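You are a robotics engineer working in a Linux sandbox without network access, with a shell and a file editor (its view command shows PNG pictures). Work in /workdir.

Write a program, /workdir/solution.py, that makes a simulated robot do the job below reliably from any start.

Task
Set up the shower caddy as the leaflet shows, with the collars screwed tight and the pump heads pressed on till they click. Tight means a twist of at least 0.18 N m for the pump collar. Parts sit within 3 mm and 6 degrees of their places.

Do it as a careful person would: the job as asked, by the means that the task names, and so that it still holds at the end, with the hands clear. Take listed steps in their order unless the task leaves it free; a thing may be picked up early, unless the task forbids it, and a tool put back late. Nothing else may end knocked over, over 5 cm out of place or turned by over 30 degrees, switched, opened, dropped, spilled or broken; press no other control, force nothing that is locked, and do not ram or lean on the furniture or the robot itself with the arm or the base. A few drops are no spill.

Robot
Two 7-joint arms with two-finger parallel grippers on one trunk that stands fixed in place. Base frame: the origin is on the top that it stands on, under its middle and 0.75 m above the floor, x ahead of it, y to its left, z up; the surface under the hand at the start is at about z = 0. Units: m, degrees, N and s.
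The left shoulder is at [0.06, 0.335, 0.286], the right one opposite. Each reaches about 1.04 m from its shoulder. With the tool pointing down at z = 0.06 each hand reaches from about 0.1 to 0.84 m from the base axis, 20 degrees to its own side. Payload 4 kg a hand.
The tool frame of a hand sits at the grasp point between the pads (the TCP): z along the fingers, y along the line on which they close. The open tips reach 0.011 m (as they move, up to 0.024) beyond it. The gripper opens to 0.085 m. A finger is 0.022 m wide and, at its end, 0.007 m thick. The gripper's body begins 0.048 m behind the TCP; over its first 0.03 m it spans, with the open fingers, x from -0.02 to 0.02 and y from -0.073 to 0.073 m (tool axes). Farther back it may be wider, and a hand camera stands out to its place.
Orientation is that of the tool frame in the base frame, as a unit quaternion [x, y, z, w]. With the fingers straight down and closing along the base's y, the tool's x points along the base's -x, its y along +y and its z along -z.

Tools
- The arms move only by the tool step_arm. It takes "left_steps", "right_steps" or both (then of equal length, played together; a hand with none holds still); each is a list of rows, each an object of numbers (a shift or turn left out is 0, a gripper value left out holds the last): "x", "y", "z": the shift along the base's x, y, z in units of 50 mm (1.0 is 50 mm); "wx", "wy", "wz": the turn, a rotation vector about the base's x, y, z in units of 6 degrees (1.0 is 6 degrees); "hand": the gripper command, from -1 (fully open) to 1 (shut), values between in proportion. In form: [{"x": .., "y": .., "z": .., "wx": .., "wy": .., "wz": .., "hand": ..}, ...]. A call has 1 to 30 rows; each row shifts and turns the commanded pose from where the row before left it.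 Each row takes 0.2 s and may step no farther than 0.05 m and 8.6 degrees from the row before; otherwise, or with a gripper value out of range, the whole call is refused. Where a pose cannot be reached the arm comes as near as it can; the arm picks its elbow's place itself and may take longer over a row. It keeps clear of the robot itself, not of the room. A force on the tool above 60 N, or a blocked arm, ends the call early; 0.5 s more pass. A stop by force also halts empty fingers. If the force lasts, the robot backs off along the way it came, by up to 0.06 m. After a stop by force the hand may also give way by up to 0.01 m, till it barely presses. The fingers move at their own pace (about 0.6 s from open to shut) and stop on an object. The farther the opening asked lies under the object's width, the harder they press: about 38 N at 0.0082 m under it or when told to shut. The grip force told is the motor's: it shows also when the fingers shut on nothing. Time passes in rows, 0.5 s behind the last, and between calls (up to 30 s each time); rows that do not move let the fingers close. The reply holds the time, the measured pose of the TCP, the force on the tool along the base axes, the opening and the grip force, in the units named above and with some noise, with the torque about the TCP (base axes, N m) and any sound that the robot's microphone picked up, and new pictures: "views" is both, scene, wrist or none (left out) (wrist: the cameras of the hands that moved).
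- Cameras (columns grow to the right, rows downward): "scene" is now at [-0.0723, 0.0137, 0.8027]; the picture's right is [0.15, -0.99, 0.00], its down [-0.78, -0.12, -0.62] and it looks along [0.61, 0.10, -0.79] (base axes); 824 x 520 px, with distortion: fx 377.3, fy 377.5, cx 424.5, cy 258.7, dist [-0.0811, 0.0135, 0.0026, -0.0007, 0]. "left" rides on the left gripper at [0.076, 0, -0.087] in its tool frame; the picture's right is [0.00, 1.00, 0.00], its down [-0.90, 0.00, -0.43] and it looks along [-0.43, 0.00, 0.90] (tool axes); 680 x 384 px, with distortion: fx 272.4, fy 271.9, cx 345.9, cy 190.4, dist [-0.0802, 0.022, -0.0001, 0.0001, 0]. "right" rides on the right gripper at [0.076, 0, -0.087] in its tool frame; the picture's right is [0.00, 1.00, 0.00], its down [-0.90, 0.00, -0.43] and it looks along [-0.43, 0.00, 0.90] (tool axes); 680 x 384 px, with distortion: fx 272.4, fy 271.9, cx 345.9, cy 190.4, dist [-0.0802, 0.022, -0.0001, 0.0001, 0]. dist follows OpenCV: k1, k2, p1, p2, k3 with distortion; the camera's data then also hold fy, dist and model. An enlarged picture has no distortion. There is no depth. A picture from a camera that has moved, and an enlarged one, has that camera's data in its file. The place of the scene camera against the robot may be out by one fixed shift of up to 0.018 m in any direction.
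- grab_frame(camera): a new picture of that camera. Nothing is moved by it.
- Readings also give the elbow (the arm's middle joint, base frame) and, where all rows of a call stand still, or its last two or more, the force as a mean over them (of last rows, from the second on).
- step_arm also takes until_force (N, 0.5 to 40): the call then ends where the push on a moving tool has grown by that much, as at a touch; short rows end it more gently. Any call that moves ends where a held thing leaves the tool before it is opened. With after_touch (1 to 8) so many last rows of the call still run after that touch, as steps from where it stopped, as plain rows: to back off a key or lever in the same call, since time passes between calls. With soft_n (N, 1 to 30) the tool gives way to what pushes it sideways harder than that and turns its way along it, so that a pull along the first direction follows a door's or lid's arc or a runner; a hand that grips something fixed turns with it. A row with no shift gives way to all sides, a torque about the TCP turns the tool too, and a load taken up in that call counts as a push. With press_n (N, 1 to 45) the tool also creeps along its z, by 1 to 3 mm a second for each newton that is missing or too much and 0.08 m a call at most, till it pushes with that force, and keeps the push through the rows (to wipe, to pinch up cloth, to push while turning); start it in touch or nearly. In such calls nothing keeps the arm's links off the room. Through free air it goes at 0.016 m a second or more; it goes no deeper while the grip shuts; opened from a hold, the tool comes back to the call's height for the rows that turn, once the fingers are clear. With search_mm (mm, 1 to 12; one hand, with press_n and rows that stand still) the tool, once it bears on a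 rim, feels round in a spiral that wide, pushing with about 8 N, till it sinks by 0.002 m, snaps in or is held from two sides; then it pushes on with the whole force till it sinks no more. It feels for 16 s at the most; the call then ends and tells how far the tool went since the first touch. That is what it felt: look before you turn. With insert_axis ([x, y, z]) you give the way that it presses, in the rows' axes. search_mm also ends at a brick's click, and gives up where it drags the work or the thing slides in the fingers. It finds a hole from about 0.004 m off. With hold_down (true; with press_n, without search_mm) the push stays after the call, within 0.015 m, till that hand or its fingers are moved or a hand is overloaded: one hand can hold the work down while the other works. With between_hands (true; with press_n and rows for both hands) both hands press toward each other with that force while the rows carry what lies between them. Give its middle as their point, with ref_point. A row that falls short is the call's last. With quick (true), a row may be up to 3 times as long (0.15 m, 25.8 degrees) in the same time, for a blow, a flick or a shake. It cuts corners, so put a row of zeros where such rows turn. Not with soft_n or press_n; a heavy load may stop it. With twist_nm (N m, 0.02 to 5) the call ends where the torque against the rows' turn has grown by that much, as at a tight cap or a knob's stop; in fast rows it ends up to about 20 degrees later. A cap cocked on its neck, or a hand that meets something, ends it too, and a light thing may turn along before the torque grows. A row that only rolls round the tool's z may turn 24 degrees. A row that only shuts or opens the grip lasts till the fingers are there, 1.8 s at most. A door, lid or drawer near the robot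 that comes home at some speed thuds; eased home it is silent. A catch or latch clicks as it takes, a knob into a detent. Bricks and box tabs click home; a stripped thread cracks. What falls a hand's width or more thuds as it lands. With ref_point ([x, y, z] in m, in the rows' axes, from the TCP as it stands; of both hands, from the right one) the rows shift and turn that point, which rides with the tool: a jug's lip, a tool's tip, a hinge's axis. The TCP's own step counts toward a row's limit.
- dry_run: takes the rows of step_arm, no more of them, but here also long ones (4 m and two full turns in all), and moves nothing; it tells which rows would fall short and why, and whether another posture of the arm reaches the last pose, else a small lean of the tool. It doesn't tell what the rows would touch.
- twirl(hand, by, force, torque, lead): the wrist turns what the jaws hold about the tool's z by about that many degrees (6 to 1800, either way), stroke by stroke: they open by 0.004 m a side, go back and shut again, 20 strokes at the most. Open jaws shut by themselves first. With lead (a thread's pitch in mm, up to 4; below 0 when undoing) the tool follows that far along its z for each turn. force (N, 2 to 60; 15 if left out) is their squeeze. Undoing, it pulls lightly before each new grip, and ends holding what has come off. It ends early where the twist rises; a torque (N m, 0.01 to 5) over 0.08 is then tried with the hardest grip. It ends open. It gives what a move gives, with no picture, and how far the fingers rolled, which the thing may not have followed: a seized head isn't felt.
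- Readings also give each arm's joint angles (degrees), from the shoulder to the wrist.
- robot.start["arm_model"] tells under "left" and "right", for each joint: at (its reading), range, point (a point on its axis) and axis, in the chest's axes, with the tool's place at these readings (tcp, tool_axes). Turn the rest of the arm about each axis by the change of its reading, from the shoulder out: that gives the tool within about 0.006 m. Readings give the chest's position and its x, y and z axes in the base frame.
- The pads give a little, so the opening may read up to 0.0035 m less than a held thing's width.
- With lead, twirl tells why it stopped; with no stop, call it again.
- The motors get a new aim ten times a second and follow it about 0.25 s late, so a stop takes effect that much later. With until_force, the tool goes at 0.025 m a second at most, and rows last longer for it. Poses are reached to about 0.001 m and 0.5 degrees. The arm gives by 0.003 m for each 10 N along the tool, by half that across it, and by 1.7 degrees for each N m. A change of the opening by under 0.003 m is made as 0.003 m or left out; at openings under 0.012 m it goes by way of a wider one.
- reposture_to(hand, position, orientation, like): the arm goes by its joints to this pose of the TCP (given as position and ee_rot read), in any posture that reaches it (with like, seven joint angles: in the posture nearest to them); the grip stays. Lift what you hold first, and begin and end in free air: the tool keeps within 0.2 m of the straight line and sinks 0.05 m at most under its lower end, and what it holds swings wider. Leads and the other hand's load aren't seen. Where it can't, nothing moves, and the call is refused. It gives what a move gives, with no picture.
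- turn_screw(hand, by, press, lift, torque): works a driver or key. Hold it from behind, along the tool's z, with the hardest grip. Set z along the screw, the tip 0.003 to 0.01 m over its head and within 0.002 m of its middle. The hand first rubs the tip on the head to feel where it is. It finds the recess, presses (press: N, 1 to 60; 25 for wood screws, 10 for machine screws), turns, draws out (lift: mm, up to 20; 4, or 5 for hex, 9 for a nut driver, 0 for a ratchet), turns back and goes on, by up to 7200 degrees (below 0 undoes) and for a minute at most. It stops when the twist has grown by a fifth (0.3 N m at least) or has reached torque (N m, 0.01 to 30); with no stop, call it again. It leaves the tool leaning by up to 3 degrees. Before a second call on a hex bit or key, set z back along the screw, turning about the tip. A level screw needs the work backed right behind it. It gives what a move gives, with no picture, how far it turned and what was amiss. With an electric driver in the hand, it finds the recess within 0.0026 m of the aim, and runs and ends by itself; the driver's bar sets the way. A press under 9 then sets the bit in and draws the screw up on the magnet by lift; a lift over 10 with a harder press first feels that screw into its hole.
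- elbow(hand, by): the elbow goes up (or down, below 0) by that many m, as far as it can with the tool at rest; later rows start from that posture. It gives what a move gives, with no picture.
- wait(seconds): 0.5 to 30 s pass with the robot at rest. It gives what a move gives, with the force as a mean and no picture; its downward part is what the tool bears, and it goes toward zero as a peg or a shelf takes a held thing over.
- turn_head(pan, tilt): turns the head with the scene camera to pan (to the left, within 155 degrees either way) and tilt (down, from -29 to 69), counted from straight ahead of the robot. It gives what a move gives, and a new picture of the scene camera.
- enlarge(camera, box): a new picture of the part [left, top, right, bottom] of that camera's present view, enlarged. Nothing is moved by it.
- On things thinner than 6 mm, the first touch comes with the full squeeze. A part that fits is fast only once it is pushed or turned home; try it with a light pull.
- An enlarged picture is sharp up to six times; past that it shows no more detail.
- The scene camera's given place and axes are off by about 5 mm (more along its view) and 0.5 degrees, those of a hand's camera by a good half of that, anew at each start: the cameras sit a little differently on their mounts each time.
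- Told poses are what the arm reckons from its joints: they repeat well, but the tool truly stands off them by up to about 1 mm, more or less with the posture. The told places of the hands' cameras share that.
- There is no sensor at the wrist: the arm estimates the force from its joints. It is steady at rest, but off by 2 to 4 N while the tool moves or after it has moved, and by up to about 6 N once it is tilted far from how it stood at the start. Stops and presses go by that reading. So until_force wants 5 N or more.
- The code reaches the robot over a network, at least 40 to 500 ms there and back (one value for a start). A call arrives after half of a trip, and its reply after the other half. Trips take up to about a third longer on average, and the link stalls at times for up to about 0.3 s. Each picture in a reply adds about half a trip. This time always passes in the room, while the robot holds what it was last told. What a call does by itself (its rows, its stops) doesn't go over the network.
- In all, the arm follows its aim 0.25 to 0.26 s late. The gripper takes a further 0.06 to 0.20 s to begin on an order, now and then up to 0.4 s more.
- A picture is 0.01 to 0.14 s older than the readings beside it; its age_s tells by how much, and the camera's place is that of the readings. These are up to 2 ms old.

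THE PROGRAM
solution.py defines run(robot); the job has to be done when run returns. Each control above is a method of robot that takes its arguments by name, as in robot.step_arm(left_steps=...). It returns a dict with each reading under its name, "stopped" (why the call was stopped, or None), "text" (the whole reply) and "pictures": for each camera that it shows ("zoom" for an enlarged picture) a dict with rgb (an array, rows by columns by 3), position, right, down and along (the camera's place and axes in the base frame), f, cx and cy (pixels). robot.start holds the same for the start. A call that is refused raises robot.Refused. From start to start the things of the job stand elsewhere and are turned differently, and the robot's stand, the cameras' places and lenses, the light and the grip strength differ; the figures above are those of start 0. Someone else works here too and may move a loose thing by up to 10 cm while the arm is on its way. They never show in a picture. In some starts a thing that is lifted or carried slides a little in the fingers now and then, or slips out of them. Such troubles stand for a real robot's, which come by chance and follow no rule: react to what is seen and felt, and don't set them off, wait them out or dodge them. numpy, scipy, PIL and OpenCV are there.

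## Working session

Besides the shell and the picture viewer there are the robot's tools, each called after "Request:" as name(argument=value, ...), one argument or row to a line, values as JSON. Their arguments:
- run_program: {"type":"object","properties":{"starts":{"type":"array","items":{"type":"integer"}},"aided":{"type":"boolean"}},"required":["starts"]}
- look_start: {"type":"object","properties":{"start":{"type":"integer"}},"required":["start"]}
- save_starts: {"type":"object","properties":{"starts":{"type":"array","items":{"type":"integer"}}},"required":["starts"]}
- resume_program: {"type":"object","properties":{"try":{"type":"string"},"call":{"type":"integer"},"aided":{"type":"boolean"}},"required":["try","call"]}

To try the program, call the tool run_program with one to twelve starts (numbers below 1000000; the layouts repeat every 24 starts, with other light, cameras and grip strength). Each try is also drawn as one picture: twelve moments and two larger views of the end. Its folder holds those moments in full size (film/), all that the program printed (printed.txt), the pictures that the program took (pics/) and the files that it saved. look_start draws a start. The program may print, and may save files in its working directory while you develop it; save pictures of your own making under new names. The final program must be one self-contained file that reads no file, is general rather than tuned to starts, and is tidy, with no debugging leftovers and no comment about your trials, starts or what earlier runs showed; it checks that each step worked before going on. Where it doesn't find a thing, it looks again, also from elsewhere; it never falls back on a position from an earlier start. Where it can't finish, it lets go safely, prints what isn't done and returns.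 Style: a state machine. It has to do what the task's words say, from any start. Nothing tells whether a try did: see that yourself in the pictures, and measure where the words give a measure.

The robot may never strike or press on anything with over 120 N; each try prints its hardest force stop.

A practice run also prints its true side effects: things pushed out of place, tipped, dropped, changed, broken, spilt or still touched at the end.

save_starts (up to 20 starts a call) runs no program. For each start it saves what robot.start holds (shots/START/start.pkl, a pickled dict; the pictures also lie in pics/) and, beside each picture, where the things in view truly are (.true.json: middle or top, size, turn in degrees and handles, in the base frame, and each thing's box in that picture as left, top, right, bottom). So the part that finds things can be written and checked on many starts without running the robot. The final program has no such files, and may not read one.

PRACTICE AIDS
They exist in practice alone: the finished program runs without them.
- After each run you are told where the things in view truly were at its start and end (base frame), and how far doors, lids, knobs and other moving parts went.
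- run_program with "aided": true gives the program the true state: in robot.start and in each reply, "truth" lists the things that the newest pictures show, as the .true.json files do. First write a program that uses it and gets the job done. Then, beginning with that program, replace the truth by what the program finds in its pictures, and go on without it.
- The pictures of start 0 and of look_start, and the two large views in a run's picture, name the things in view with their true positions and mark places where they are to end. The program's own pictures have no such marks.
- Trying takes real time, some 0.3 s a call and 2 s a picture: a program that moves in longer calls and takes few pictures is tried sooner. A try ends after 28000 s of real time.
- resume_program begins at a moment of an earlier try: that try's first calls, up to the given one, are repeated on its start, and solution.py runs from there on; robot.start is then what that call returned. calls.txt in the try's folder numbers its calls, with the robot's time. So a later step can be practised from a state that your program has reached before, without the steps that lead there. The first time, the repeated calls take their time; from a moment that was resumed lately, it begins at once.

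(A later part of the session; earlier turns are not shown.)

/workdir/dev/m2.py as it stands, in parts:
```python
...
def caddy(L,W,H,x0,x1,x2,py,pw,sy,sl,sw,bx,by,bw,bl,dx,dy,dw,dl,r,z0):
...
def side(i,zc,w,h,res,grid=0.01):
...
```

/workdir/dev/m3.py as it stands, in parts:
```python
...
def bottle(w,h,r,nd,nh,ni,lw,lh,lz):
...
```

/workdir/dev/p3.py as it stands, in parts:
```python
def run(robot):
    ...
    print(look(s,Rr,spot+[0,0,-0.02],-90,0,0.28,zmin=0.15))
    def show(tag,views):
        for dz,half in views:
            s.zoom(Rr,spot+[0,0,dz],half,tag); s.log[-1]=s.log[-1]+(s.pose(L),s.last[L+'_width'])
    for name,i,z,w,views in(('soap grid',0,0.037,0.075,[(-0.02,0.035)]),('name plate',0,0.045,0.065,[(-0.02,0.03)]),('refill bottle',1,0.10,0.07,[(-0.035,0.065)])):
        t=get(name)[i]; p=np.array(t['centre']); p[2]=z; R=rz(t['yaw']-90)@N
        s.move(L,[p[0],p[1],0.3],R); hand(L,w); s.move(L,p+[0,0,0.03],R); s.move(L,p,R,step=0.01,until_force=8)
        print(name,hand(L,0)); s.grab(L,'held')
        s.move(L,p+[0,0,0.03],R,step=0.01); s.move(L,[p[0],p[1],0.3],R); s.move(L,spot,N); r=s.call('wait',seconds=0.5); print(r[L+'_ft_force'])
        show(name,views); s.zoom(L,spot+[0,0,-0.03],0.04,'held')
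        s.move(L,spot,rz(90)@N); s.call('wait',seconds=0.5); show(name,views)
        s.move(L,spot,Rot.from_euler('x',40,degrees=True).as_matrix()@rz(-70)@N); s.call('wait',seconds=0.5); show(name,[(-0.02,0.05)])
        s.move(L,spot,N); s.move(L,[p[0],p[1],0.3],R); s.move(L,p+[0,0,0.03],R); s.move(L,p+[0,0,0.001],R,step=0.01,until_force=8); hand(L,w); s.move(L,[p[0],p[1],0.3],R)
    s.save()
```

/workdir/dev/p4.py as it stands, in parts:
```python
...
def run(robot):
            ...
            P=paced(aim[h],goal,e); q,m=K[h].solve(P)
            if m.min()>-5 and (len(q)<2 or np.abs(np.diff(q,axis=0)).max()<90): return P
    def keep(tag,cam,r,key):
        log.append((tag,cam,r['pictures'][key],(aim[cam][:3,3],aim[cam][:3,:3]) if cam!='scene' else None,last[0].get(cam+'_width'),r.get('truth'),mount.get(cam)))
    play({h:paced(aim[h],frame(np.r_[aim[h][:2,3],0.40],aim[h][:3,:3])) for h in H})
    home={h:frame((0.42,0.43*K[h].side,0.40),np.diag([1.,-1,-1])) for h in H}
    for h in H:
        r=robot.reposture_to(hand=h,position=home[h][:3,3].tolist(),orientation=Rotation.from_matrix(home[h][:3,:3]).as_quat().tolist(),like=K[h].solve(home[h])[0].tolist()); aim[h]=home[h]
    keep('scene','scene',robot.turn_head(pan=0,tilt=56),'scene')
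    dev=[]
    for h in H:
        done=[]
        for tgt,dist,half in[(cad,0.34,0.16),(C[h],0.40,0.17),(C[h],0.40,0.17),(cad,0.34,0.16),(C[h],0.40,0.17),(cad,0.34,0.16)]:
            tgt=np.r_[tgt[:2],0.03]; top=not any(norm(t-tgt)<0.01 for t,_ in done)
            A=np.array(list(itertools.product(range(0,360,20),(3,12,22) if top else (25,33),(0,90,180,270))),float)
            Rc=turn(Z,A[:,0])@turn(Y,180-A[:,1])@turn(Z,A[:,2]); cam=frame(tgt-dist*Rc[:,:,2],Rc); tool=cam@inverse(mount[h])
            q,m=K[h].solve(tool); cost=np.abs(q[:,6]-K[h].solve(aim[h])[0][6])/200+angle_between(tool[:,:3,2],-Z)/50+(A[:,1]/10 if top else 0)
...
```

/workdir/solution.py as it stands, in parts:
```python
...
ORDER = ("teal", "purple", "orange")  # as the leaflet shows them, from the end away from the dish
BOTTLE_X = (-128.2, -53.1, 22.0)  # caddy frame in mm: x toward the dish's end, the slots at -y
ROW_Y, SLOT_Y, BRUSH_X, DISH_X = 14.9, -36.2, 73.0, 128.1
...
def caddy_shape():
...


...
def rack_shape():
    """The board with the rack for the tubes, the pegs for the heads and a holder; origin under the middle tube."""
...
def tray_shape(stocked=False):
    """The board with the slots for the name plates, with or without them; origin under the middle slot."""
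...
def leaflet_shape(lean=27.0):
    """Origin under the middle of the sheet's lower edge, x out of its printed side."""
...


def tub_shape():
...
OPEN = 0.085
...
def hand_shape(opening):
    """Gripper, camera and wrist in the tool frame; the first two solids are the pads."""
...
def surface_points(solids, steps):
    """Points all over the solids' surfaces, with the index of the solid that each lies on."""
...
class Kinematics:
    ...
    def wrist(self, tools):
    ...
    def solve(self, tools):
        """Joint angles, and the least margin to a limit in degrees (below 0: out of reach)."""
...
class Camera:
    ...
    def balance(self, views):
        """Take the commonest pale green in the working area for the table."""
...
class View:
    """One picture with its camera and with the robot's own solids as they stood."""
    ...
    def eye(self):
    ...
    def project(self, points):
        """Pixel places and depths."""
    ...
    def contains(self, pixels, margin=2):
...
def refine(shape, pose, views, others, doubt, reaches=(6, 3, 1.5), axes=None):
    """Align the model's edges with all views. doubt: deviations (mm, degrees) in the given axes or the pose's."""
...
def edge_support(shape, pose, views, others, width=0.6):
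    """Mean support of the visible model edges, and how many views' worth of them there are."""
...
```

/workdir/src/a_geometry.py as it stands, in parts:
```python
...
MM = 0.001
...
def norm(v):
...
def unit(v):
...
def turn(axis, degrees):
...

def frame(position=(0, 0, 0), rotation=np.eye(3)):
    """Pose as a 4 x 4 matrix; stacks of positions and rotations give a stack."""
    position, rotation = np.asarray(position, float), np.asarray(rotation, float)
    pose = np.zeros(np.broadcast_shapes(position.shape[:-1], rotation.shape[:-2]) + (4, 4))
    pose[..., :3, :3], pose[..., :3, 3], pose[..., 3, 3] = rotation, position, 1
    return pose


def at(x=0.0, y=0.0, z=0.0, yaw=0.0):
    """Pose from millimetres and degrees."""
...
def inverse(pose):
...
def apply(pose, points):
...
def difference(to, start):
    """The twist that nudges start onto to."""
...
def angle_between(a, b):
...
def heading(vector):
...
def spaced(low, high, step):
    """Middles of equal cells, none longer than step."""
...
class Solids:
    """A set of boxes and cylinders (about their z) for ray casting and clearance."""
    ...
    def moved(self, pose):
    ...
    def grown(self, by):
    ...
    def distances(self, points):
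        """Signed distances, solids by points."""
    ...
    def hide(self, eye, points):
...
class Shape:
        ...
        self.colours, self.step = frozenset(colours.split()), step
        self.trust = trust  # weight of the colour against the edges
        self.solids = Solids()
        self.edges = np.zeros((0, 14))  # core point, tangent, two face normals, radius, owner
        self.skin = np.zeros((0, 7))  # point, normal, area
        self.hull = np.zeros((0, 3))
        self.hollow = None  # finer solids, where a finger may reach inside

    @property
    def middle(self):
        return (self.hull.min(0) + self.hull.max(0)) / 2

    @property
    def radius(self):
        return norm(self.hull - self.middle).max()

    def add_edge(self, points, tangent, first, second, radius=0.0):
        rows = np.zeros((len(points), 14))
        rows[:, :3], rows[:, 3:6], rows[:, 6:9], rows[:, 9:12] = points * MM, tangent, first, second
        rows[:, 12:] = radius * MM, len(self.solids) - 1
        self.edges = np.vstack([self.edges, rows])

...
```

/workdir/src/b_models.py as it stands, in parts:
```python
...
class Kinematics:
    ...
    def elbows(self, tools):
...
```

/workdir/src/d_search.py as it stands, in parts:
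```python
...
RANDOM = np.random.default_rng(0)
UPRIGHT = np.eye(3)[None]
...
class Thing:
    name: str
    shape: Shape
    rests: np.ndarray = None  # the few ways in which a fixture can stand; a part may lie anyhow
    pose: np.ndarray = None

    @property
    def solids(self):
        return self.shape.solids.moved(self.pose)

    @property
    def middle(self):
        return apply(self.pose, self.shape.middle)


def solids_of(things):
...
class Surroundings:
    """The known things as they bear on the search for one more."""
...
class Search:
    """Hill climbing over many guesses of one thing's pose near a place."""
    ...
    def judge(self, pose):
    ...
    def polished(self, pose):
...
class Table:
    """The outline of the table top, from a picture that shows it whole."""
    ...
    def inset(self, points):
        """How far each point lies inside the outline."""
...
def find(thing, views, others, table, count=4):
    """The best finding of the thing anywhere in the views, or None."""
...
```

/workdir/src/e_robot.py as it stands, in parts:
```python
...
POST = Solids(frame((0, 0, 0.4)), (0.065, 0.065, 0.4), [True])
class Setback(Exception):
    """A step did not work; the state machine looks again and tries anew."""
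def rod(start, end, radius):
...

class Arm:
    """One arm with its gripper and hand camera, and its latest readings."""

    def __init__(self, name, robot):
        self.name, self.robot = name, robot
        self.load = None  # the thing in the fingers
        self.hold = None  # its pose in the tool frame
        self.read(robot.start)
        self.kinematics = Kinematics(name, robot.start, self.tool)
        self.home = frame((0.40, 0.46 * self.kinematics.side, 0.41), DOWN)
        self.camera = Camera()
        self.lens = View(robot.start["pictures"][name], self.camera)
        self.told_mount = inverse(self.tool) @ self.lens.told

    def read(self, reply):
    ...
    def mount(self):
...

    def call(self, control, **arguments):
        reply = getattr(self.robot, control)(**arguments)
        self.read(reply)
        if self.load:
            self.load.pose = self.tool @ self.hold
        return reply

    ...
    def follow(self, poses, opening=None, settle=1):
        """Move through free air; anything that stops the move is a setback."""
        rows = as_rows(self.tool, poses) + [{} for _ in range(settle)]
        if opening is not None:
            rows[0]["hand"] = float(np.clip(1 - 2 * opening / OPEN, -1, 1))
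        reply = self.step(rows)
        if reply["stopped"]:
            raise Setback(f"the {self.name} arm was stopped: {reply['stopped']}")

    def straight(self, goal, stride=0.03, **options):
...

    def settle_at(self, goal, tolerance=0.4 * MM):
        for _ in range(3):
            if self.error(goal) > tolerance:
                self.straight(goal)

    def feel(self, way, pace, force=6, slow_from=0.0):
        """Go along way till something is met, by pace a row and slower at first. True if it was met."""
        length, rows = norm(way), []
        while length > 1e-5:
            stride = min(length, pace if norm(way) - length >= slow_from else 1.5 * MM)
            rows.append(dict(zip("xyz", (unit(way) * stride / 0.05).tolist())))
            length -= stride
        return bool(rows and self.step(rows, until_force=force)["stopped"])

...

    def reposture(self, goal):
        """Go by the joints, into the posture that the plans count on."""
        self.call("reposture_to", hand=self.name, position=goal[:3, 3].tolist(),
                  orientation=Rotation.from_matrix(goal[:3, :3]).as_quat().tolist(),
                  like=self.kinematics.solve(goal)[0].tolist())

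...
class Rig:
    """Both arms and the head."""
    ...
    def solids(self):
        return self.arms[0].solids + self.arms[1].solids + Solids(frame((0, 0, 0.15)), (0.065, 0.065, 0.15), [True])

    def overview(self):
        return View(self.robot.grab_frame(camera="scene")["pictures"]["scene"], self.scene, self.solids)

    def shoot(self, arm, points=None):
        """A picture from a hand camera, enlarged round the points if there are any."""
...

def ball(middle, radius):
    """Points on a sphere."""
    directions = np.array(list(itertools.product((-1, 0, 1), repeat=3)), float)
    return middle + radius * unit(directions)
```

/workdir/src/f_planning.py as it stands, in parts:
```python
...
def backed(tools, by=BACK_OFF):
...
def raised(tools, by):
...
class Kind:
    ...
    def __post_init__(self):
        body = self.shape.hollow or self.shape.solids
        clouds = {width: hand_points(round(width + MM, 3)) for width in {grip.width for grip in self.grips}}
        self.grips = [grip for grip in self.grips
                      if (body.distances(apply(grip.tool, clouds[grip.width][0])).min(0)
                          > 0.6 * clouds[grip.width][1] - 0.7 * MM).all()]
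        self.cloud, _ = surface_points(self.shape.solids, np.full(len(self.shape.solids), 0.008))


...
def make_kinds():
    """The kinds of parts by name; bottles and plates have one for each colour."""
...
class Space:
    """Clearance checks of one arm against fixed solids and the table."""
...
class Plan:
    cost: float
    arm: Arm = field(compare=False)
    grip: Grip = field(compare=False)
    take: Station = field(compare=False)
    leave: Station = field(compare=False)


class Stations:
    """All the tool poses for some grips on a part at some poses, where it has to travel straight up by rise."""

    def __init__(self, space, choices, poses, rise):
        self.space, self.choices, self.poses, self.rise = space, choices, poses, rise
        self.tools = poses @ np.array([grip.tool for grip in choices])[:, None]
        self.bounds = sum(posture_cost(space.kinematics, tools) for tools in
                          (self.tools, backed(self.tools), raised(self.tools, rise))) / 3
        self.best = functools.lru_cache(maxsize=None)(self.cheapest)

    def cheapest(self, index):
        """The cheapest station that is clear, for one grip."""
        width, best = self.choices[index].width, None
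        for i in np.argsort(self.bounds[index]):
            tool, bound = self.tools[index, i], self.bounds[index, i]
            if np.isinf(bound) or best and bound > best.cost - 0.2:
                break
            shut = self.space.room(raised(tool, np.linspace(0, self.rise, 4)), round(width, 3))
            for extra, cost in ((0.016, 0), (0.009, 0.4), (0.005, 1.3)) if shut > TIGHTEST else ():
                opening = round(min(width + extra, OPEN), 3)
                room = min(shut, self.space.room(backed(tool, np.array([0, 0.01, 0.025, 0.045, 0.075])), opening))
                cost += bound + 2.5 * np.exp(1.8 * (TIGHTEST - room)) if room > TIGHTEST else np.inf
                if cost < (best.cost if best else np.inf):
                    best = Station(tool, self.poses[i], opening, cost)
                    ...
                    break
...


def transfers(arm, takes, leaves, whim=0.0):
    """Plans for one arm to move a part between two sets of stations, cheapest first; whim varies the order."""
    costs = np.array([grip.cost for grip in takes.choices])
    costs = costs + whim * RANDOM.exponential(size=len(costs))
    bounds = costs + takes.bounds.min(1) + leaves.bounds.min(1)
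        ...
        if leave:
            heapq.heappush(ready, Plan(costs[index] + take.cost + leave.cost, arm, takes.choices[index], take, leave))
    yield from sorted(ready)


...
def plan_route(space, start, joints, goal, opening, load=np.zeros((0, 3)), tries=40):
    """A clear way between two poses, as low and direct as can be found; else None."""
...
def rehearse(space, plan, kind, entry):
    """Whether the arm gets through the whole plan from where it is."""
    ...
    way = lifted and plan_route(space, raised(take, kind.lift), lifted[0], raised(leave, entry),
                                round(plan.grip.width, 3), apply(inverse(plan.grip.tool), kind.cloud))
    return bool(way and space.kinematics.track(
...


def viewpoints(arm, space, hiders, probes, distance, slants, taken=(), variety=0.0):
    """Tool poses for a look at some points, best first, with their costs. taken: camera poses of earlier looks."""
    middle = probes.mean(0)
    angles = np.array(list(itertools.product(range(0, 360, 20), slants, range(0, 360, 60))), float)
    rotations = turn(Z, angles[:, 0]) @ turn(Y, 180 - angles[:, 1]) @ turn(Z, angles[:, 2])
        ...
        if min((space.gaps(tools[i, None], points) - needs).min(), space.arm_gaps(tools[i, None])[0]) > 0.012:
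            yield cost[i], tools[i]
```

```bash
cd /workdir && python3 - <<'EOF'
s=open('src/e_robot.py').read()
a=s.index('    @property\n    def solids(self):\n        wrist'); b=s.index('    def call(self')
s=s[:a]+'''    def solids_at(self, tool, elbow):
        return (hand_shape(self.opening).solids.moved(tool) + rod(self.kinematics.shoulder, elbow, 0.06)
                + rod(elbow, self.kinematics.wrist(tool), 0.055))

    @property
    def solids(self):
        return self.solids_at(self.tool, self.elbow)

'''+s[b:]
a=s.index('    def feel(self'); b=s.index('    def reposture(')
s=s[:a]+'''    def feel(self, way, careful, force=6):
        """Go along way, the last careful metres slowly, till something is met. True if it was met."""
        length = norm(way)
        strides = [np.diff(np.linspace(0, part, int(np.ceil(part / pace)) + 1))
                   for part, pace in ((max(length - careful, 0), 5 * MM), (min(length, careful), 2 * MM))]
        rows = [dict(zip("xyz", (unit(way) * stride / 0.05).tolist())) for stride in np.concatenate(strides)]
        return bool(self.step(rows, until_force=force)["stopped"])

    def grip(self, opening):
        self.step([{"hand": hand_command(opening)}, {}])

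    def raise_elbow(self):
        sunk = self.kinematics.elbows(self.tool)[2] - self.elbow[2]
        if sunk > 0.02:
            self.call("elbow", hand=self.name, by=float(sunk))

'''+s[b:]
s=s.replace('rows[0]["hand"] = float(np.clip(1 - 2 * opening / OPEN, -1, 1))','rows[0]["hand"] = hand_command(opening)')
s=s.replace('class Arm:','''def hand_command(opening):
    return float(np.clip(1 - 2 * opening / OPEN, -1, 1))


class Arm:''')
s=s.replace('''        return self.arms[0].solids + self.arms[1].solids + Solids(frame((0, 0, 0.15)), (0.065, 0.065, 0.15), [True])''',
'''        trunk = Solids(frame((0, 0, 0.15)), (0.065, 0.065, 0.15), [True])
        return (self.arms[0].solids + self.arms[1].solids + trunk).grown(MM)''')
s=s.replace('''        return View(self.robot.grab_frame(camera="scene")["pictures"]["scene"], self.scene, self.solids)''',
'''        return View(self.robot.turn_head(pan=0, tilt=56)["pictures"]["scene"], self.scene, self.solids)''')
s=s.replace('''def ball(middle, radius):
    """Points on a sphere."""
    directions = np.array(list(itertools.product((-1, 0, 1), repeat=3)), float)''','''def dome(middle, radius):
    """Points on the upper half of a sphere."""
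    directions = np.array(list(itertools.product((-1, 0, 1), (-1, 0, 1), (0, 1))), float)''')
open('src/e_robot.py','w').write(s)

s=open('src/f_planning.py').read()
s=s.replace('''class Stations:
    """All the tool poses for some grips on a part at some poses, where it has to travel straight up by rise."""
''','''class Stations:
    """All the tool poses for some grips on a part at some poses, where it has to travel straight up by rise."""
''')
s=s.replace('''    arm: Arm = field(compare=False)
    grip: Grip''','''    arm: Arm = field(compare=False)
    part: Thing = field(compare=False)
    grip: Grip''')
s=s.replace("def transfers(arm, takes, leaves, whim=0.0):","def transfers(arm, part, takes, leaves, whim=0.0, extra=0.0):")
s=s.replace("costs = costs + whim * RANDOM","costs = costs + extra + whim * RANDOM")
s=s.replace("""            heapq.heappush(ready, Plan(costs[index] + take.cost + leave.cost, arm, takes.choices[index], take, leave))""",
"""            cost = costs[index] + take.cost + leave.cost
            heapq.heappush(ready, Plan(cost, arm, part, takes.choices[index], take, leave))""")
s=s.replace("            yield cost[i], tools[i]","            yield cost[i], arm, tools[i]")
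s=s.replace("def viewpoints(arm, space, hiders, probes, distance, slants, taken=(), variety=0.0):","def viewpoints(arm, space, hiders, middle, probes, distance, slants, taken=(), variety=0.0):").replace("    middle = probes.mean(0)\n","")
open('src/f_planning.py','w').write(s)
EOF
cat > src/g_world.py <<'EOF'


# -------------------------------------------------- what is known of the table

CEILING = Solids(frame((0.5, 0, 0.135)), (0.9, 0.9, 0.135), [False])  # over all things, till the tall ones are known
SURE = 0.42  # the edge support from which a finding is believed


def levelled(pose, height):
    return frame(np.r_[pose[:2, 3], height], turn(Z, heading(pose[:3, 0])))


class World:
    """The things on the table, and the ways and looks that keep them known."""

    def __init__(self, rig, parts):
        self.rig, self.parts = rig, parts
        self.caddy = Thing("caddy", caddy_shape(), UPRIGHT)
        self.rack = Thing("rack", rack_shape(), UPRIGHT)
        self.tray = Thing("tray", tray_shape(stocked=True), UPRIGHT)
        self.leaflet = Thing("leaflet", leaflet_shape(), np.array([np.eye(3), turn(Y, -101.7)]))
        self.tub = Thing("tub", tub_shape(), UPRIGHT)
        self.fixtures = [self.caddy, self.rack, self.tray, self.leaflet, self.tub]
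        self.placed = []  # the parts that ride with the caddy
        self.views = []  # pictures taken since anything was last moved
        self.unknown, self.table = CEILING, None

    def others(self, *things):
        return [thing for thing in self.fixtures + self.parts if thing.pose is not None and thing not in things]

    def space(self, arm, *without):
        other = self.rig.other(arm)
        parked = other.solids_at(other.home, other.kinematics.elbows(other.home))
        return Space(arm, solids_of(self.others(*without)) + self.unknown + POST + parked)

    def move_caddy(self, pose):
        for part in self.placed:
            part.pose = pose @ inverse(self.caddy.pose) @ part.pose
        self.caddy.pose = pose

    def park(self, arm):
        if arm.error(arm.home) > 0.02:
            if not self.travel(arm, arm.home, tries=200):
                raise Setback(f"the {arm.name} arm has no clear way back")
            if np.abs(arm.joints - arm.kinematics.solve(arm.home)[0]).max() > 25:
                arm.reposture(arm.home)

    def travel(self, arm, goal, opening=None, tries=40):
        """Go to a pose round all known things, with the other arm out of the way. False if there is no way."""
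        if goal is not arm.home:
            self.park(self.rig.other(arm))
        arm.raise_elbow()
        load = apply(arm.hold, arm.load.shape.cloud) if arm.load else np.zeros((0, 3))
        route = plan_route(self.space(arm, arm.load), arm.tool, arm.joints, goal, opening or arm.opening, load, tries)
        if route:
            arm.follow(route.poses, opening)
        return bool(route)

    def look(self, middle, radius, distance, slants, arms=None, probes=None, variety=0.0, ignore=()):
        """Add a picture of a place from a new side."""
        probes = dome(middle, 0.4 * radius) if probes is None else probes
        taken = [view.pose for view in self.views if norm(view.eye - middle) < 1.3 * distance
                 and view.contains(view.project(probes)[0]).mean() > 0.7]
        hiders = solids_of(self.others(*ignore)) + POST
        options = (viewpoints(arm, self.space(arm, arm.load), hiders, middle, probes, distance, slants, taken, variety)
                   for arm in arms or [arm for arm in self.rig.arms if arm.load] or self.rig.arms)
        for _, arm, tool in itertools.islice(heapq.merge(*options, key=lambda option: option[0]), 8):
            if self.travel(arm, tool, None if arm.load else OPEN, tries=10):
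                self.views.append(self.rig.shoot(arm, dome(middle, radius)))
                return

    def place_fixture(self, thing, views, count):
        finding = find(thing, views, self.others(thing), self.table, count)
        if finding is None:
            raise Setback(f"the {thing.name} is not to be seen")
        thing.pose = finding.pose

    def calibrate(self, views, **options):
        flat = self.fixtures[:3]
        for thing, pose in zip(flat, calibrate([(t.shape, t.pose) for t in flat], views, Solids(), **options)):
            thing.pose = pose

    def survey_fixtures(self):
        """Find the caddy, the boards and what else stands about, and correct the cameras' mounts by them."""
        rig, flat = self.rig, self.fixtures[:3]
        for thing in self.fixtures:
            thing.pose = None
        self.views, overview = [], rig.overview()
        rig.scene.balance([overview])
        self.table = Table(overview)
        for thing in flat:
            self.place_fixture(thing, [overview], 5)
        rough = [thing.middle * (1, 1, 0) + 0.03 * Z for thing in flat]
        first_guess = self.caddy.pose
        for arm, board in zip(rig.arms, sorted(rough[1:], key=lambda place: -place[1])):
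            for place, slants in ((rough[0], (3, 12, 22)), (board, (3, 12, 22)), (board, (25, 33)), (board, (25, 33))):
                self.look(place, 0.17, 0.48, slants, [arm], ignore=flat)
            arm.camera.balance([view for view in self.views if view.camera is arm.camera])
        for thing in flat:
            thing.pose = None
        for thing in flat:
            self.place_fixture(thing, self.views, 4)
        self.calibrate(self.views)
        rig.scene.mount[:3, 3] += overview.told[:3, :3].T @ (self.caddy.pose - first_guess)[:3, 3]
        self.calibrate(self.views + [overview], reaches=(16, 12, 8, 5, 3))
        self.table = Table(overview)
        for thing in (self.leaflet, self.tub):
            self.place_fixture(thing, self.views + [overview], 8)
        self.unknown = Solids(frame((0.5, 0, 0.08)), (0.9, 0.9, 0.08), [False])
        for arm in rig.arms[::-1]:
            for _ in range(3):
                self.look(self.caddy.middle, 0.17, 0.32, (10, 22, 33), [arm], variety=3, ignore=flat)
        self.calibrate(self.views)
        self.tray.shape = tray_shape()

    def survey_parts(self):
        """Note where the parts are: those with holders by their holders, the others by their looks."""
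        holders = {"tube": [self.rack.pose @ at(0, y, 116) for y in (-75, 0, 75)],
                   "head": [self.rack.pose @ at(125, y, 22) for y in (-75, 0, 75)]}
        slots = [self.tray.pose @ at(0, y, 4, 90) for y in (-75, 0, 75)]
        for part in self.parts:
            if part.name in holders:
                part.pose, part.sure = holders[part.name].pop(), True
            elif part.name.endswith("plate"):
                around = Surroundings(part.shape, self.others())
                findings = [Search(part, self.views, around, apply(slot, part.shape.middle), 0.005).judge(slot)
                            for slot in slots]
                part.pose, part.sure = max(findings, key=lambda finding: finding.colour).pose, True
        for part in sorted(self.parts, key=lambda part: (part.name == "collar", -part.shape.radius)):
            if part.pose is None:
                self.note(part, find(part, self.views, self.others(), self.table, 6 if part.name == "collar" else 3))
        self.unknown = Solids()

    def note(self, part, finding):
        plausible = finding is not None and finding.support > 0.2 and finding.colour > 0
        part.pose = finding.pose if plausible else None
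        part.sure = plausible and finding.support > SURE

    def examine(self, part):
        """Look at a supposed part closely from two sides, and find its pose anew."""
        middle, radius = part.middle, part.shape.radius
        for slants in ((3, 12, 22, 33), (22, 33, 45)):
            self.look(middle, 1.3 * radius + 0.015, 0.22 + radius, slants, ignore=[part])
        search = Search(part, self.views, Surroundings(part.shape, self.others(part)), middle, max(0.25 * radius, 0.008))
        self.note(part, max((search.polished(search.best(known).pose) for known in ([part.pose], [], [])),
                            key=lambda finding: finding.merit))

    def unseen(self, hints):
        """Points of the table that no picture shows, with how likely a lost part is to lie at each."""
        grid = np.array(list(itertools.product(spaced(0.05, 1.0, 0.02), spaced(-0.8, 0.8, 0.02), [0.02])))
        solids = solids_of(self.others()) + POST
        grid = grid[(self.table.inset(grid) > 0) & (solids.distances(grid).min(0) > 0.005)]
        worth = np.max([np.exp(-norm((grid - hint)[:, :2]) / 0.12) for hint in hints], 0)
        for view in self.views:
            pixels, depths = view.project(grid)
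            shown = view.contains(pixels, 10) & (view.focal[0] / depths > 600)
            shown[shown] = ~(solids + view.robot).hide(view.eye, grid[shown])
            worth[shown] *= 0.1
        return grid, worth

    def seek(self, part, hints, looks=10):
        """Look for a part that is missing or doubtful, first near the hints, then wherever nothing has been seen."""
        tried = []
        for _ in range(looks):
            if part.pose is not None and all(norm(part.middle - place) > 0.02 for place in tried):
                tried.append(part.middle)
                self.examine(part)
                if part.sure:
                    return
            part.pose = None
            grid, worth = self.unseen(hints)
            near = norm(grid[:, None] - grid[np.argsort(-worth)[:150]]) < 0.11
            best = near[:, (worth @ near).argmax()]
            probes = grid[RANDOM.choice(np.flatnonzero(best), 40, p=worth[best] / worth[best].sum())]
            self.look(probes.mean(0), 0.14, 0.38, (3, 15, 28, 42), probes=probes)
            self.note(part, find(part, self.views, self.others(), self.table, 6))
        part.pose = None
        raise Setback(f"the {part.name} is not to be found")

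    def sight(self, thing, view, doubt, reaches=(4, 2.5, 1.5, 1.2), axes=None):
        """Fit a thing to one picture, starting from where it should be."""
        around = Surroundings(thing.shape, self.others(thing))
        pose = refine(thing.shape, thing.pose, [view], around.solids, doubt, reaches, axes)
        finding = Search(thing, [view], around, apply(pose, thing.shape.middle), 0.002).judge(pose)
        finding.support, _ = edge_support(thing.shape, pose, [view], around.solids)
        return finding
EOF
cat > src/h_job.py <<'EOF'


# -------------------------------------------------------------------- the job

POCKET_FLOOR = 8.0


@dataclass(eq=False)
class Step:
    """One line of the leaflet, for one part."""
    kind: Kind
    seat: np.ndarray  # in the caddy's frame
    entry: float  # from this far above its seat the part goes straight down
    guide: "Step" = None  # the earlier step whose part it goes into or onto
    part: Thing = None  # once one sits there
    done: bool = False
    tries: int = 0


def leaflet_steps():
    kinds = make_kinds()
    bottles = [Step(kinds[colour + " bottle"], at(x, ROW_Y, POCKET_FLOOR), 0.030) for colour, x in zip(ORDER, BOTTLE_X)]
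    tubes = [Step(kinds["tube"], bottle.seat @ at(z=111.4), 0.108, bottle) for bottle in bottles]
    collars = [Step(kinds["collar"], tube.seat @ at(z=-8), 0.052, tube) for tube in tubes]
    heads = [Step(kinds["head"], tube.seat @ at(z=27, yaw=-90), 0.018, tube) for tube in tubes]
    plates = [Step(kinds[colour + " plate"], at(x, SLOT_Y, 18), 0.019) for colour, x in zip(ORDER, BOTTLE_X)]
    dish = Step(kinds["dish"], at(DISH_X, 0, 22), 0.016)
    grid = Step(kinds["grid"], dish.seat @ at(z=15), 0.015, dish)
    soap = Step(kinds["soap"], grid.seat @ at(z=15), 0.012, grid)
    brush = Step(kinds["brush"], at(BRUSH_X, ROW_Y, POCKET_FLOOR), 0.030)
    return bottles + tubes + collars + heads + plates + [dish, grid, soap, brush]


class Job:
    def __init__(self, robot):
        self.rig, self.steps = Rig(robot), leaflet_steps()
        self.world = World(self.rig, [Thing(step.kind.name, step.kind.shape) for step in self.steps])
        self.step = self.plan = None

    def seat(self):
        step, base = self.step, self.world.caddy.pose
        if step.guide:
            base = step.guide.part.pose @ inverse(step.guide.seat)
        return base @ step.seat

    def survey(self):
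        for arm in self.rig.arms:
            arm.straight(raised(arm.tool, 0.40 - arm.tool[2, 3]))
        for arm in self.rig.arms:
            arm.reposture(arm.home)
        self.world.survey_fixtures()
        self.world.survey_parts()
        return self.choose

    def choose(self):
        self.step = next((step for step in self.steps if not step.done), None)
        if self.step is None:
            return self.finish
        world, kind = self.world, self.step.kind
        loose = [part for part in world.parts if part.name == kind.name and part not in world.placed]
        if not any(part.sure for part in loose):
            part = min(loose, key=lambda part: part.pose is None)
            world.seek(part, [world.rack.middle, world.tray.middle] if part.last is None else [part.last])
        options = []
        for part, arm in itertools.product((part for part in loose if part.sure), self.rig.arms):
            space = world.space(arm, part)
            takes = Stations(space, kind.grips, part.pose @ kind.symmetries, kind.lift)
            leaves = Stations(space, kind.grips, self.seat() @ kind.symmetries, self.step.entry)
            options.append(transfers(arm, part, takes, leaves, 0.3 * self.step.tries, 0.3 * (arm.error(arm.home) < 0.02)))
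        for plan in itertools.islice(heapq.merge(*options), 12):
            if rehearse(world.space(plan.arm, plan.part), plan, kind, self.step.entry):
                self.plan, plan.part.pose = plan, plan.take.part
                self.turned = inverse(self.seat()) @ plan.leave.part
                return self.approach
        raise Setback(f"there is no way to move the {kind.name}")

    def approach(self):
        plan, part = self.plan, self.plan.part
        if not self.world.travel(plan.arm, backed(plan.take.tool), plan.take.opening, tries=200):
            raise Setback(f"there is no way to the {part.name}")
        view = self.rig.shoot(plan.arm, dome(part.middle, 1.2 * part.shape.radius + 0.01))
        self.world.views = [view]
        finding = self.world.sight(part, view, (2, 2, 0.3, 0.5, 0.5, 3), axes=np.eye(3))
        if finding.support < 0.3 or finding.colour < 0.1:
            part.lose()
            raise Setback(f"the {part.name} is not where it was")
        part.pose = finding.pose
        return self.grasp

    def grasp(self):
        arm, part, grip = self.plan.arm, self.plan.part, self.plan.grip
        tool = part.pose @ grip.tool
        arm.settle_at(backed(tool), 1.0 * MM)
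        if arm.feel(tool[:3, 3] - arm.tool[:3, 3], 0.01, force=8):
            part.lose()
            raise Setback(f"the fingers met something on the way to the {part.name}")
        arm.grip(0)
        if not -4.5 * MM < arm.width - grip.width < 2.5 * MM:
            part.lose()
            raise Setback(f"the fingers missed the {part.name}")
        arm.load, arm.hold = part, inverse(grip.tool)
        self.world.views = []
        arm.straight(raised(arm.tool, self.step.kind.lift), 0.015)
        return self.carry

    def carry(self):
        arm = self.plan.arm
        if not self.world.travel(arm, raised(self.seat() @ self.turned @ inverse(arm.hold), self.step.entry), tries=200):
            raise Setback(f"there is no way to carry the {arm.load.name}")
        return self.align

    def align(self):
        arm, step, world = self.plan.arm, self.step, self.world
        part = arm.load
        for _ in range(3):
            seat = self.seat() @ self.turned
            view = self.rig.shoot(arm, np.vstack([apply(part.pose, part.shape.hull),
                                                  dome(apply(seat, part.shape.middle), part.shape.radius + 0.025)]))
            held = world.sight(part, view, (3, 0.5, 3, 0.7, 5, 0.7), (6, 4, 2.5, 1.5, 1.2), arm.tool[:3, :3])
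            part.pose, arm.hold = held.pose, inverse(arm.tool) @ held.pose
            if step.guide:
                guide = step.guide.part
                base = world.sight(guide, view, (1.5, 1.5, 0.5, 0.1, 0.1, 0.5))
                guide.pose = levelled(base.pose, guide.pose[2, 3])
            else:
                base = world.sight(world.caddy, view, (1.5, 1.5, 0.5, 0.1, 0.1, 0.5))
                world.move_caddy(levelled(base.pose, 0))
            hover = raised(self.seat() @ self.turned @ inverse(arm.hold), step.entry)
            error = arm.error(hover)
            arm.settle_at(hover)
            if error < 4 * MM:
                break
        return self.lower

    def lower(self):
        arm, step = self.plan.arm, self.step
        met = arm.feel(-(step.entry + 0.014) * Z, 0.05)
        return self.release

    def release(self):
        arm, step, world = self.plan.arm, self.step, self.world
        part, arm.load = arm.load, None
        arm.grip(self.plan.leave.opening)
        arm.straight(backed(arm.tool), 0.02)
        part.pose = levelled(self.seat(), part.pose[2, 3])
        view = self.rig.shoot(arm, dome(part.middle, 1.2 * part.shape.radius + 0.02))
        finding = world.sight(part, view, (1, 1, 3, 1, 1, 1))
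        part.pose = self.seat()
        step.part, step.done = part, True
        world.placed.append(part)
        return self.choose

    def finish(self):
        for arm in self.rig.arms:
            self.world.park(arm)


def run(robot):
    job = Job(robot)
    state = job.survey
    while state:
        state = state()
EOF
python3 - <<'EOF'
s=open('/workdir/src/d_search.py').read()
s=s.replace('''    pose: np.ndarray = None

    @property
    def solids''','''    pose: np.ndarray = None
    sure: bool = False
    last: np.ndarray = None  # where it was when it was lost

    def lose(self):
        self.last, self.pose, self.sure = self.middle, None, False

    @property
    def solids''')
open('/workdir/src/d_search.py','w').write(s)
s=open('/workdir/src/a_geometry.py').read()
s=s.replace('''    def add_edge(self''','''    @functools.cached_property
    def cloud(self):
        return surface_points(self.solids, np.full(len(self.solids), 0.008))[0]

    def add_edge(self''')
open('/workdir/src/a_geometry.py','w').write(s)
s=open('/workdir/src/f_planning.py').read()
s=s.replace("        self.cloud, _ = surface_points(self.shape.solids, np.full(len(self.shape.solids), 0.008))\n","").replace("kind.cloud","kind.shape.cloud")
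open('/workdir/src/f_planning.py','w').write(s)
EOF
cat > dev/hook.py <<'EOF'


# ---- development logging (not part of the final program)
import pickle as _pickle, time as _time, traceback as _tb
_LOG = open('log.txt', 'w'); _REC = []; _ST = dict(n=0, t=0, truth=None, t0=_time.time())
def _log(*a):
    print(f"[{_ST['n']} {_ST['t']:.0f}s]", *a, file=_LOG, flush=True)
def _p(p):
    return 'None' if p is None else f"{(p[:3,3]*1000).round(1).tolist()} y{heading(p[:3,0]):.1f} t{angle_between(p[:3,2],Z):.1f}"
def _r(v, k=1): return np.round(v, k).tolist()
class _Spy:
    def __init__(s, robot): s._r = robot; s.start = robot.start; s.Refused = robot.Refused
    def __getattr__(s, name):
        f = getattr(s._r, name)
        def call(**k):
            try: r = f(**k)
            except s._r.Refused as e:
                _log('REFUSED', name, e); raise
            _ST['n'] += 1; _ST['t'] = r.get('t', _ST['t'])
            for pic in r.get('pictures', {}).values(): pic['n'] = _ST['n']
            if r.get('truth'): _ST['truth'] = r['truth']
            extra = [l for l in r['text'].split('\n') if l and not l.startswith(('t:', 'left_', 'right_', 'chest', 'head pan', 'truth'))] if name not in ('enlarge', 'grab_frame', 'turn_head') else []
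            if r.get('stopped') or extra or name in ('elbow', 'reposture_to'):
                h = k.get('hand') or ('left' if 'left_steps' in k else 'right')
                _log('   ', name, h, {a: b for a, b in k.items() if not a.endswith('steps') and a not in ('hand', 'position', 'orientation', 'like')}, '|'.join(extra)[:420], 'F', r.get(h + '_ft_force'), 'w', r.get(h + '_width'))
            return r
        return call
_view_init = View.__init__
def _vi(s, picture, camera, robot=Solids()):
    _view_init(s, picture, camera, robot); s.n = picture.get('n', 0)
    if s.n: _REC.append(('view', s.n, {k: v for k, v in picture.items() if k != 'rgb'}, robot.poses, robot.halves, robot.rounds, camera.mount, camera.table, id(camera), _ST['truth']))
View.__init__ = _vi
def _wrap(cls, name, after):
    f = getattr(cls, name)
    def g(s, *a, **k):
        t = _time.time(); r = f(s, *a, **k); after(s, r, _time.time() - t, *a, **k); return r
    g.__name__ = name; setattr(cls, name, g)
def _truth(thing, pose=None):
    if not _ST['truth'] or thing.pose is None: return ''
    m = apply(thing.pose if pose is None else pose, thing.shape.middle)
    c = [t for t in _ST['truth'] if thing.name.split()[-1] in t['name'] and norm(np.array(t['centre']) - m) < 0.03]
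    return f" TRUE{_r((np.array(c[0]['centre']) - m) * 1000)} t{c[0].get('tilt')}" if c else ''
def _world(w): return [(t.name, None if t.pose is None else t.pose.copy()) for t in w.fixtures + w.parts]
def _sight(w, f, dt, thing, view, *a, **k):
    d = difference(f.pose, thing.pose)
    _log(f'  sight {thing.name} #{view.n} d{_r(d[:3]*1000)} r{_r(np.degrees(d[3:]))} p{f.support:.2f} c{f.colour:.2f} e{f.edge:.2f} s{f.seen:.2f}' + _truth(thing, f.pose))
    _REC.append(('sight', view.n, thing.name, thing.pose.copy(), f.pose, [(t.name, t.pose.copy()) for t in w.others(thing)], a, k))
_wrap(World, 'sight', _sight)
_wrap(World, 'note', lambda w, r, dt, part, f: _log(f'  note {part.name}', f and f'{_p(f.pose)} p{f.support:.2f} c{f.colour:.2f} s{f.score:.2f}' + _truth(part)))
_wrap(World, 'look', lambda w, r, dt, m, *a, **k: _log(f'  look {_r(m,2)} #{w.views and w.views[-1].n} eye {w.views and _r(w.views[-1].eye,2)} {dt:.0f}s'))
def _fix(w, r, dt):
    for t in w.fixtures: _log('  fixture', t.name, _p(t.pose), _truth(t))
    for c in [a.camera for a in w.rig.arms] + [w.rig.scene]: d = difference(c.mount, np.eye(4)); _log('  mount', _r(d[:3] * 1000), _r(np.degrees(d[3:]), 2))
_wrap(World, 'survey_fixtures', _fix)
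_wrap(Arm, 'feel', lambda a, r, dt, *x, **k: _log(f'  feel met={r} tool {_p(a.tool)} part {_p(a.load.pose) if a.load else ""} F{_r(a.force)}'))
_wrap(Arm, 'grip', lambda a, r, dt, o: _log(f'  grip {o} w={a.width}'))
_wrap(Arm, 'settle_at', lambda a, r, dt, g, *x: a.error(g) > 0.0007 and _log(f'  settle err {_r(difference(g, a.tool)[:3]*1000)} {_r(np.degrees(difference(g, a.tool)[3:]),2)} q{_r(a.joints,0)}'))
def _state(name):
    f = getattr(Job, name)
    def g(s):
        _ST['job'] = s; _REC.append(('state', _ST['n'], name, _world(s.world), [(a.tool, a.joints, a.width) for a in s.rig.arms], s.world.table and s.world.table.sides, s.step and s.steps.index(s.step)))
        if name == 'approach':
            p = s.plan; _log(f'== {s.step.kind.name} arm {p.arm.name} cost {p.cost:.1f} lean {angle_between(p.grip.tool[:3,2],-Z):.0f} open {p.take.opening} from {_p(p.part.pose)} real {_time.time()-_ST["t0"]:.0f}s')
        elif name not in ('choose', 'grasp', 'carry', 'align', 'lower', 'release'): _log('STATE', name)
        try: return f(s)
        except Setback as e:
            _log('SETBACK in', name, ':', e); raise
    g.__name__ = name; setattr(Job, name, g)
for _n in 'survey choose locate approach grasp carry align lower release check tighten press recover inspect finish give_up drag'.split():
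    if hasattr(Job, _n): _state(_n)
_run = run
def run(robot):
    try: _run(_Spy(robot))
    except BaseException:
        _log(_tb.format_exc()); print(_tb.format_exc()[-400:])
    finally:
        _log('END real', round(_time.time() - _ST['t0']), 'cpu', round(_time.process_time()))
        _pickle.dump(_REC, open('rec.pkl', 'wb'))
EOF
cat > build.sh <<'EOF'
#!/bin/bash
# ./build.sh final | dev [extra.py]
cd /workdir
if [ "$1" = final ]; then cat src/*.py > solution.py; else cat src/*.py $2 dev/hook.py > solution.py; fi
python3 -m py_compile solution.py && wc -l solution.py
EOF
chmod +x build.sh; ./build.sh dev
```

```text
2008 solution.py
```

Request:
run_program(
  starts=[22],
  aided=true,
)

```text
start 22: the program ran to its end; ended at 543 s after 285 calls; force stops 0; side effects: none; picture: runs/013_start22/film.png
truly, at the start (base frame, m): shower caddy middle [0.501, -0.13, 0.015], turned -162.0 degrees; refill bottle middle [0.37, -0.374, 0.068], turned -78.0 degrees; pump tube middle [0.405, 0.195, 0.084], turned 90.0 degrees; name plate middle [0.465, -0.301, 0.021], turned 86.0 degrees; refill bottle middle [0.39, -0.296, 0.068], turned 86.0 degrees; pump tube middle [0.405, 0.27, 0.084], turned 90.0 degrees; name plate middle [0.456, -0.45, 0.021], turned 86.0 degrees; refill bottle middle [0.402, -0.468, 0.068], turned 76.0 degrees; pump tube middle [0.405, 0.345, 0.084], turned 90.0 degrees; name plate middle [0.461, -0.376, 0.021], turned 86.0 degrees; drip dish middle [0.546, -0.456, 0.023], turned 86.0 degrees; soap grid middle [0.551, -0.376, 0.02], turned 86.0 degrees; olive soap middle [0.555, -0.301, 0.023], turned 86.0 degrees; hand brush middle [0.611, 0.353, 0.054], turned 60.0 degrees; pump collar middle [0.625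, 0.222, 0.019], turned 172.0 degrees; pump head middle [0.54, 0.195, 0.032], turned 90.0 degrees
truly, at the end (base frame, m): shower caddy middle [0.501, -0.13, 0.015], turned -162.0 degrees; refill bottle middle [0.628, -0.103, 0.064], turned -72.0 degrees; pump tube middle [0.628, -0.104, 0.087], turned 49.0 degrees; name plate middle [0.465, -0.301, 0.021], turned 86.0 degrees; refill bottle middle [0.556, -0.127, 0.064], turned 108.0 degrees; pump tube middle [0.557, -0.127, 0.087], turned 49.0 degrees; name plate middle [0.456, -0.45, 0.021], turned 86.0 degrees; refill bottle middle [0.485, -0.151, 0.064], turned 109.0 degrees; pump tube middle [0.485, -0.151, 0.087], turned 52.0 degrees; name plate middle [0.461, -0.376, 0.021], turned 86.0 degrees; drip dish middle [0.546, -0.456, 0.023], turned 86.0 degrees; soap grid middle [0.551, -0.376, 0.02], turned 86.0 degrees; olive soap middle [0.555, -0.301, 0.023], turned 86.0 degrees; hand brush middle [0.611, 0.353, 0.054], turned 60.0 degrees; pump collar middle [0.556, -0.127, 0.124], turned 163.0 degrees; pump head middle [0.631, -0.053, 0.039], turned -141.0 degrees
^^^^^^^^^^^^^^^
  File "solution.py", line 1638, in travel
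    arm.follow(route.poses, opening)
    ~~~~~~~~~~^^^^^^^^^^^^^^^^^^^^^^
  File "solution.py", line 1215, in follow
    raise Setback(f"the {self.name} arm was stopped: {reply['stopped']}")
<run_path>.Setback: the left arm was stopped: stopped in row 12 (left hand): the held thing left the tool; the commanded pose is now the measured one
```

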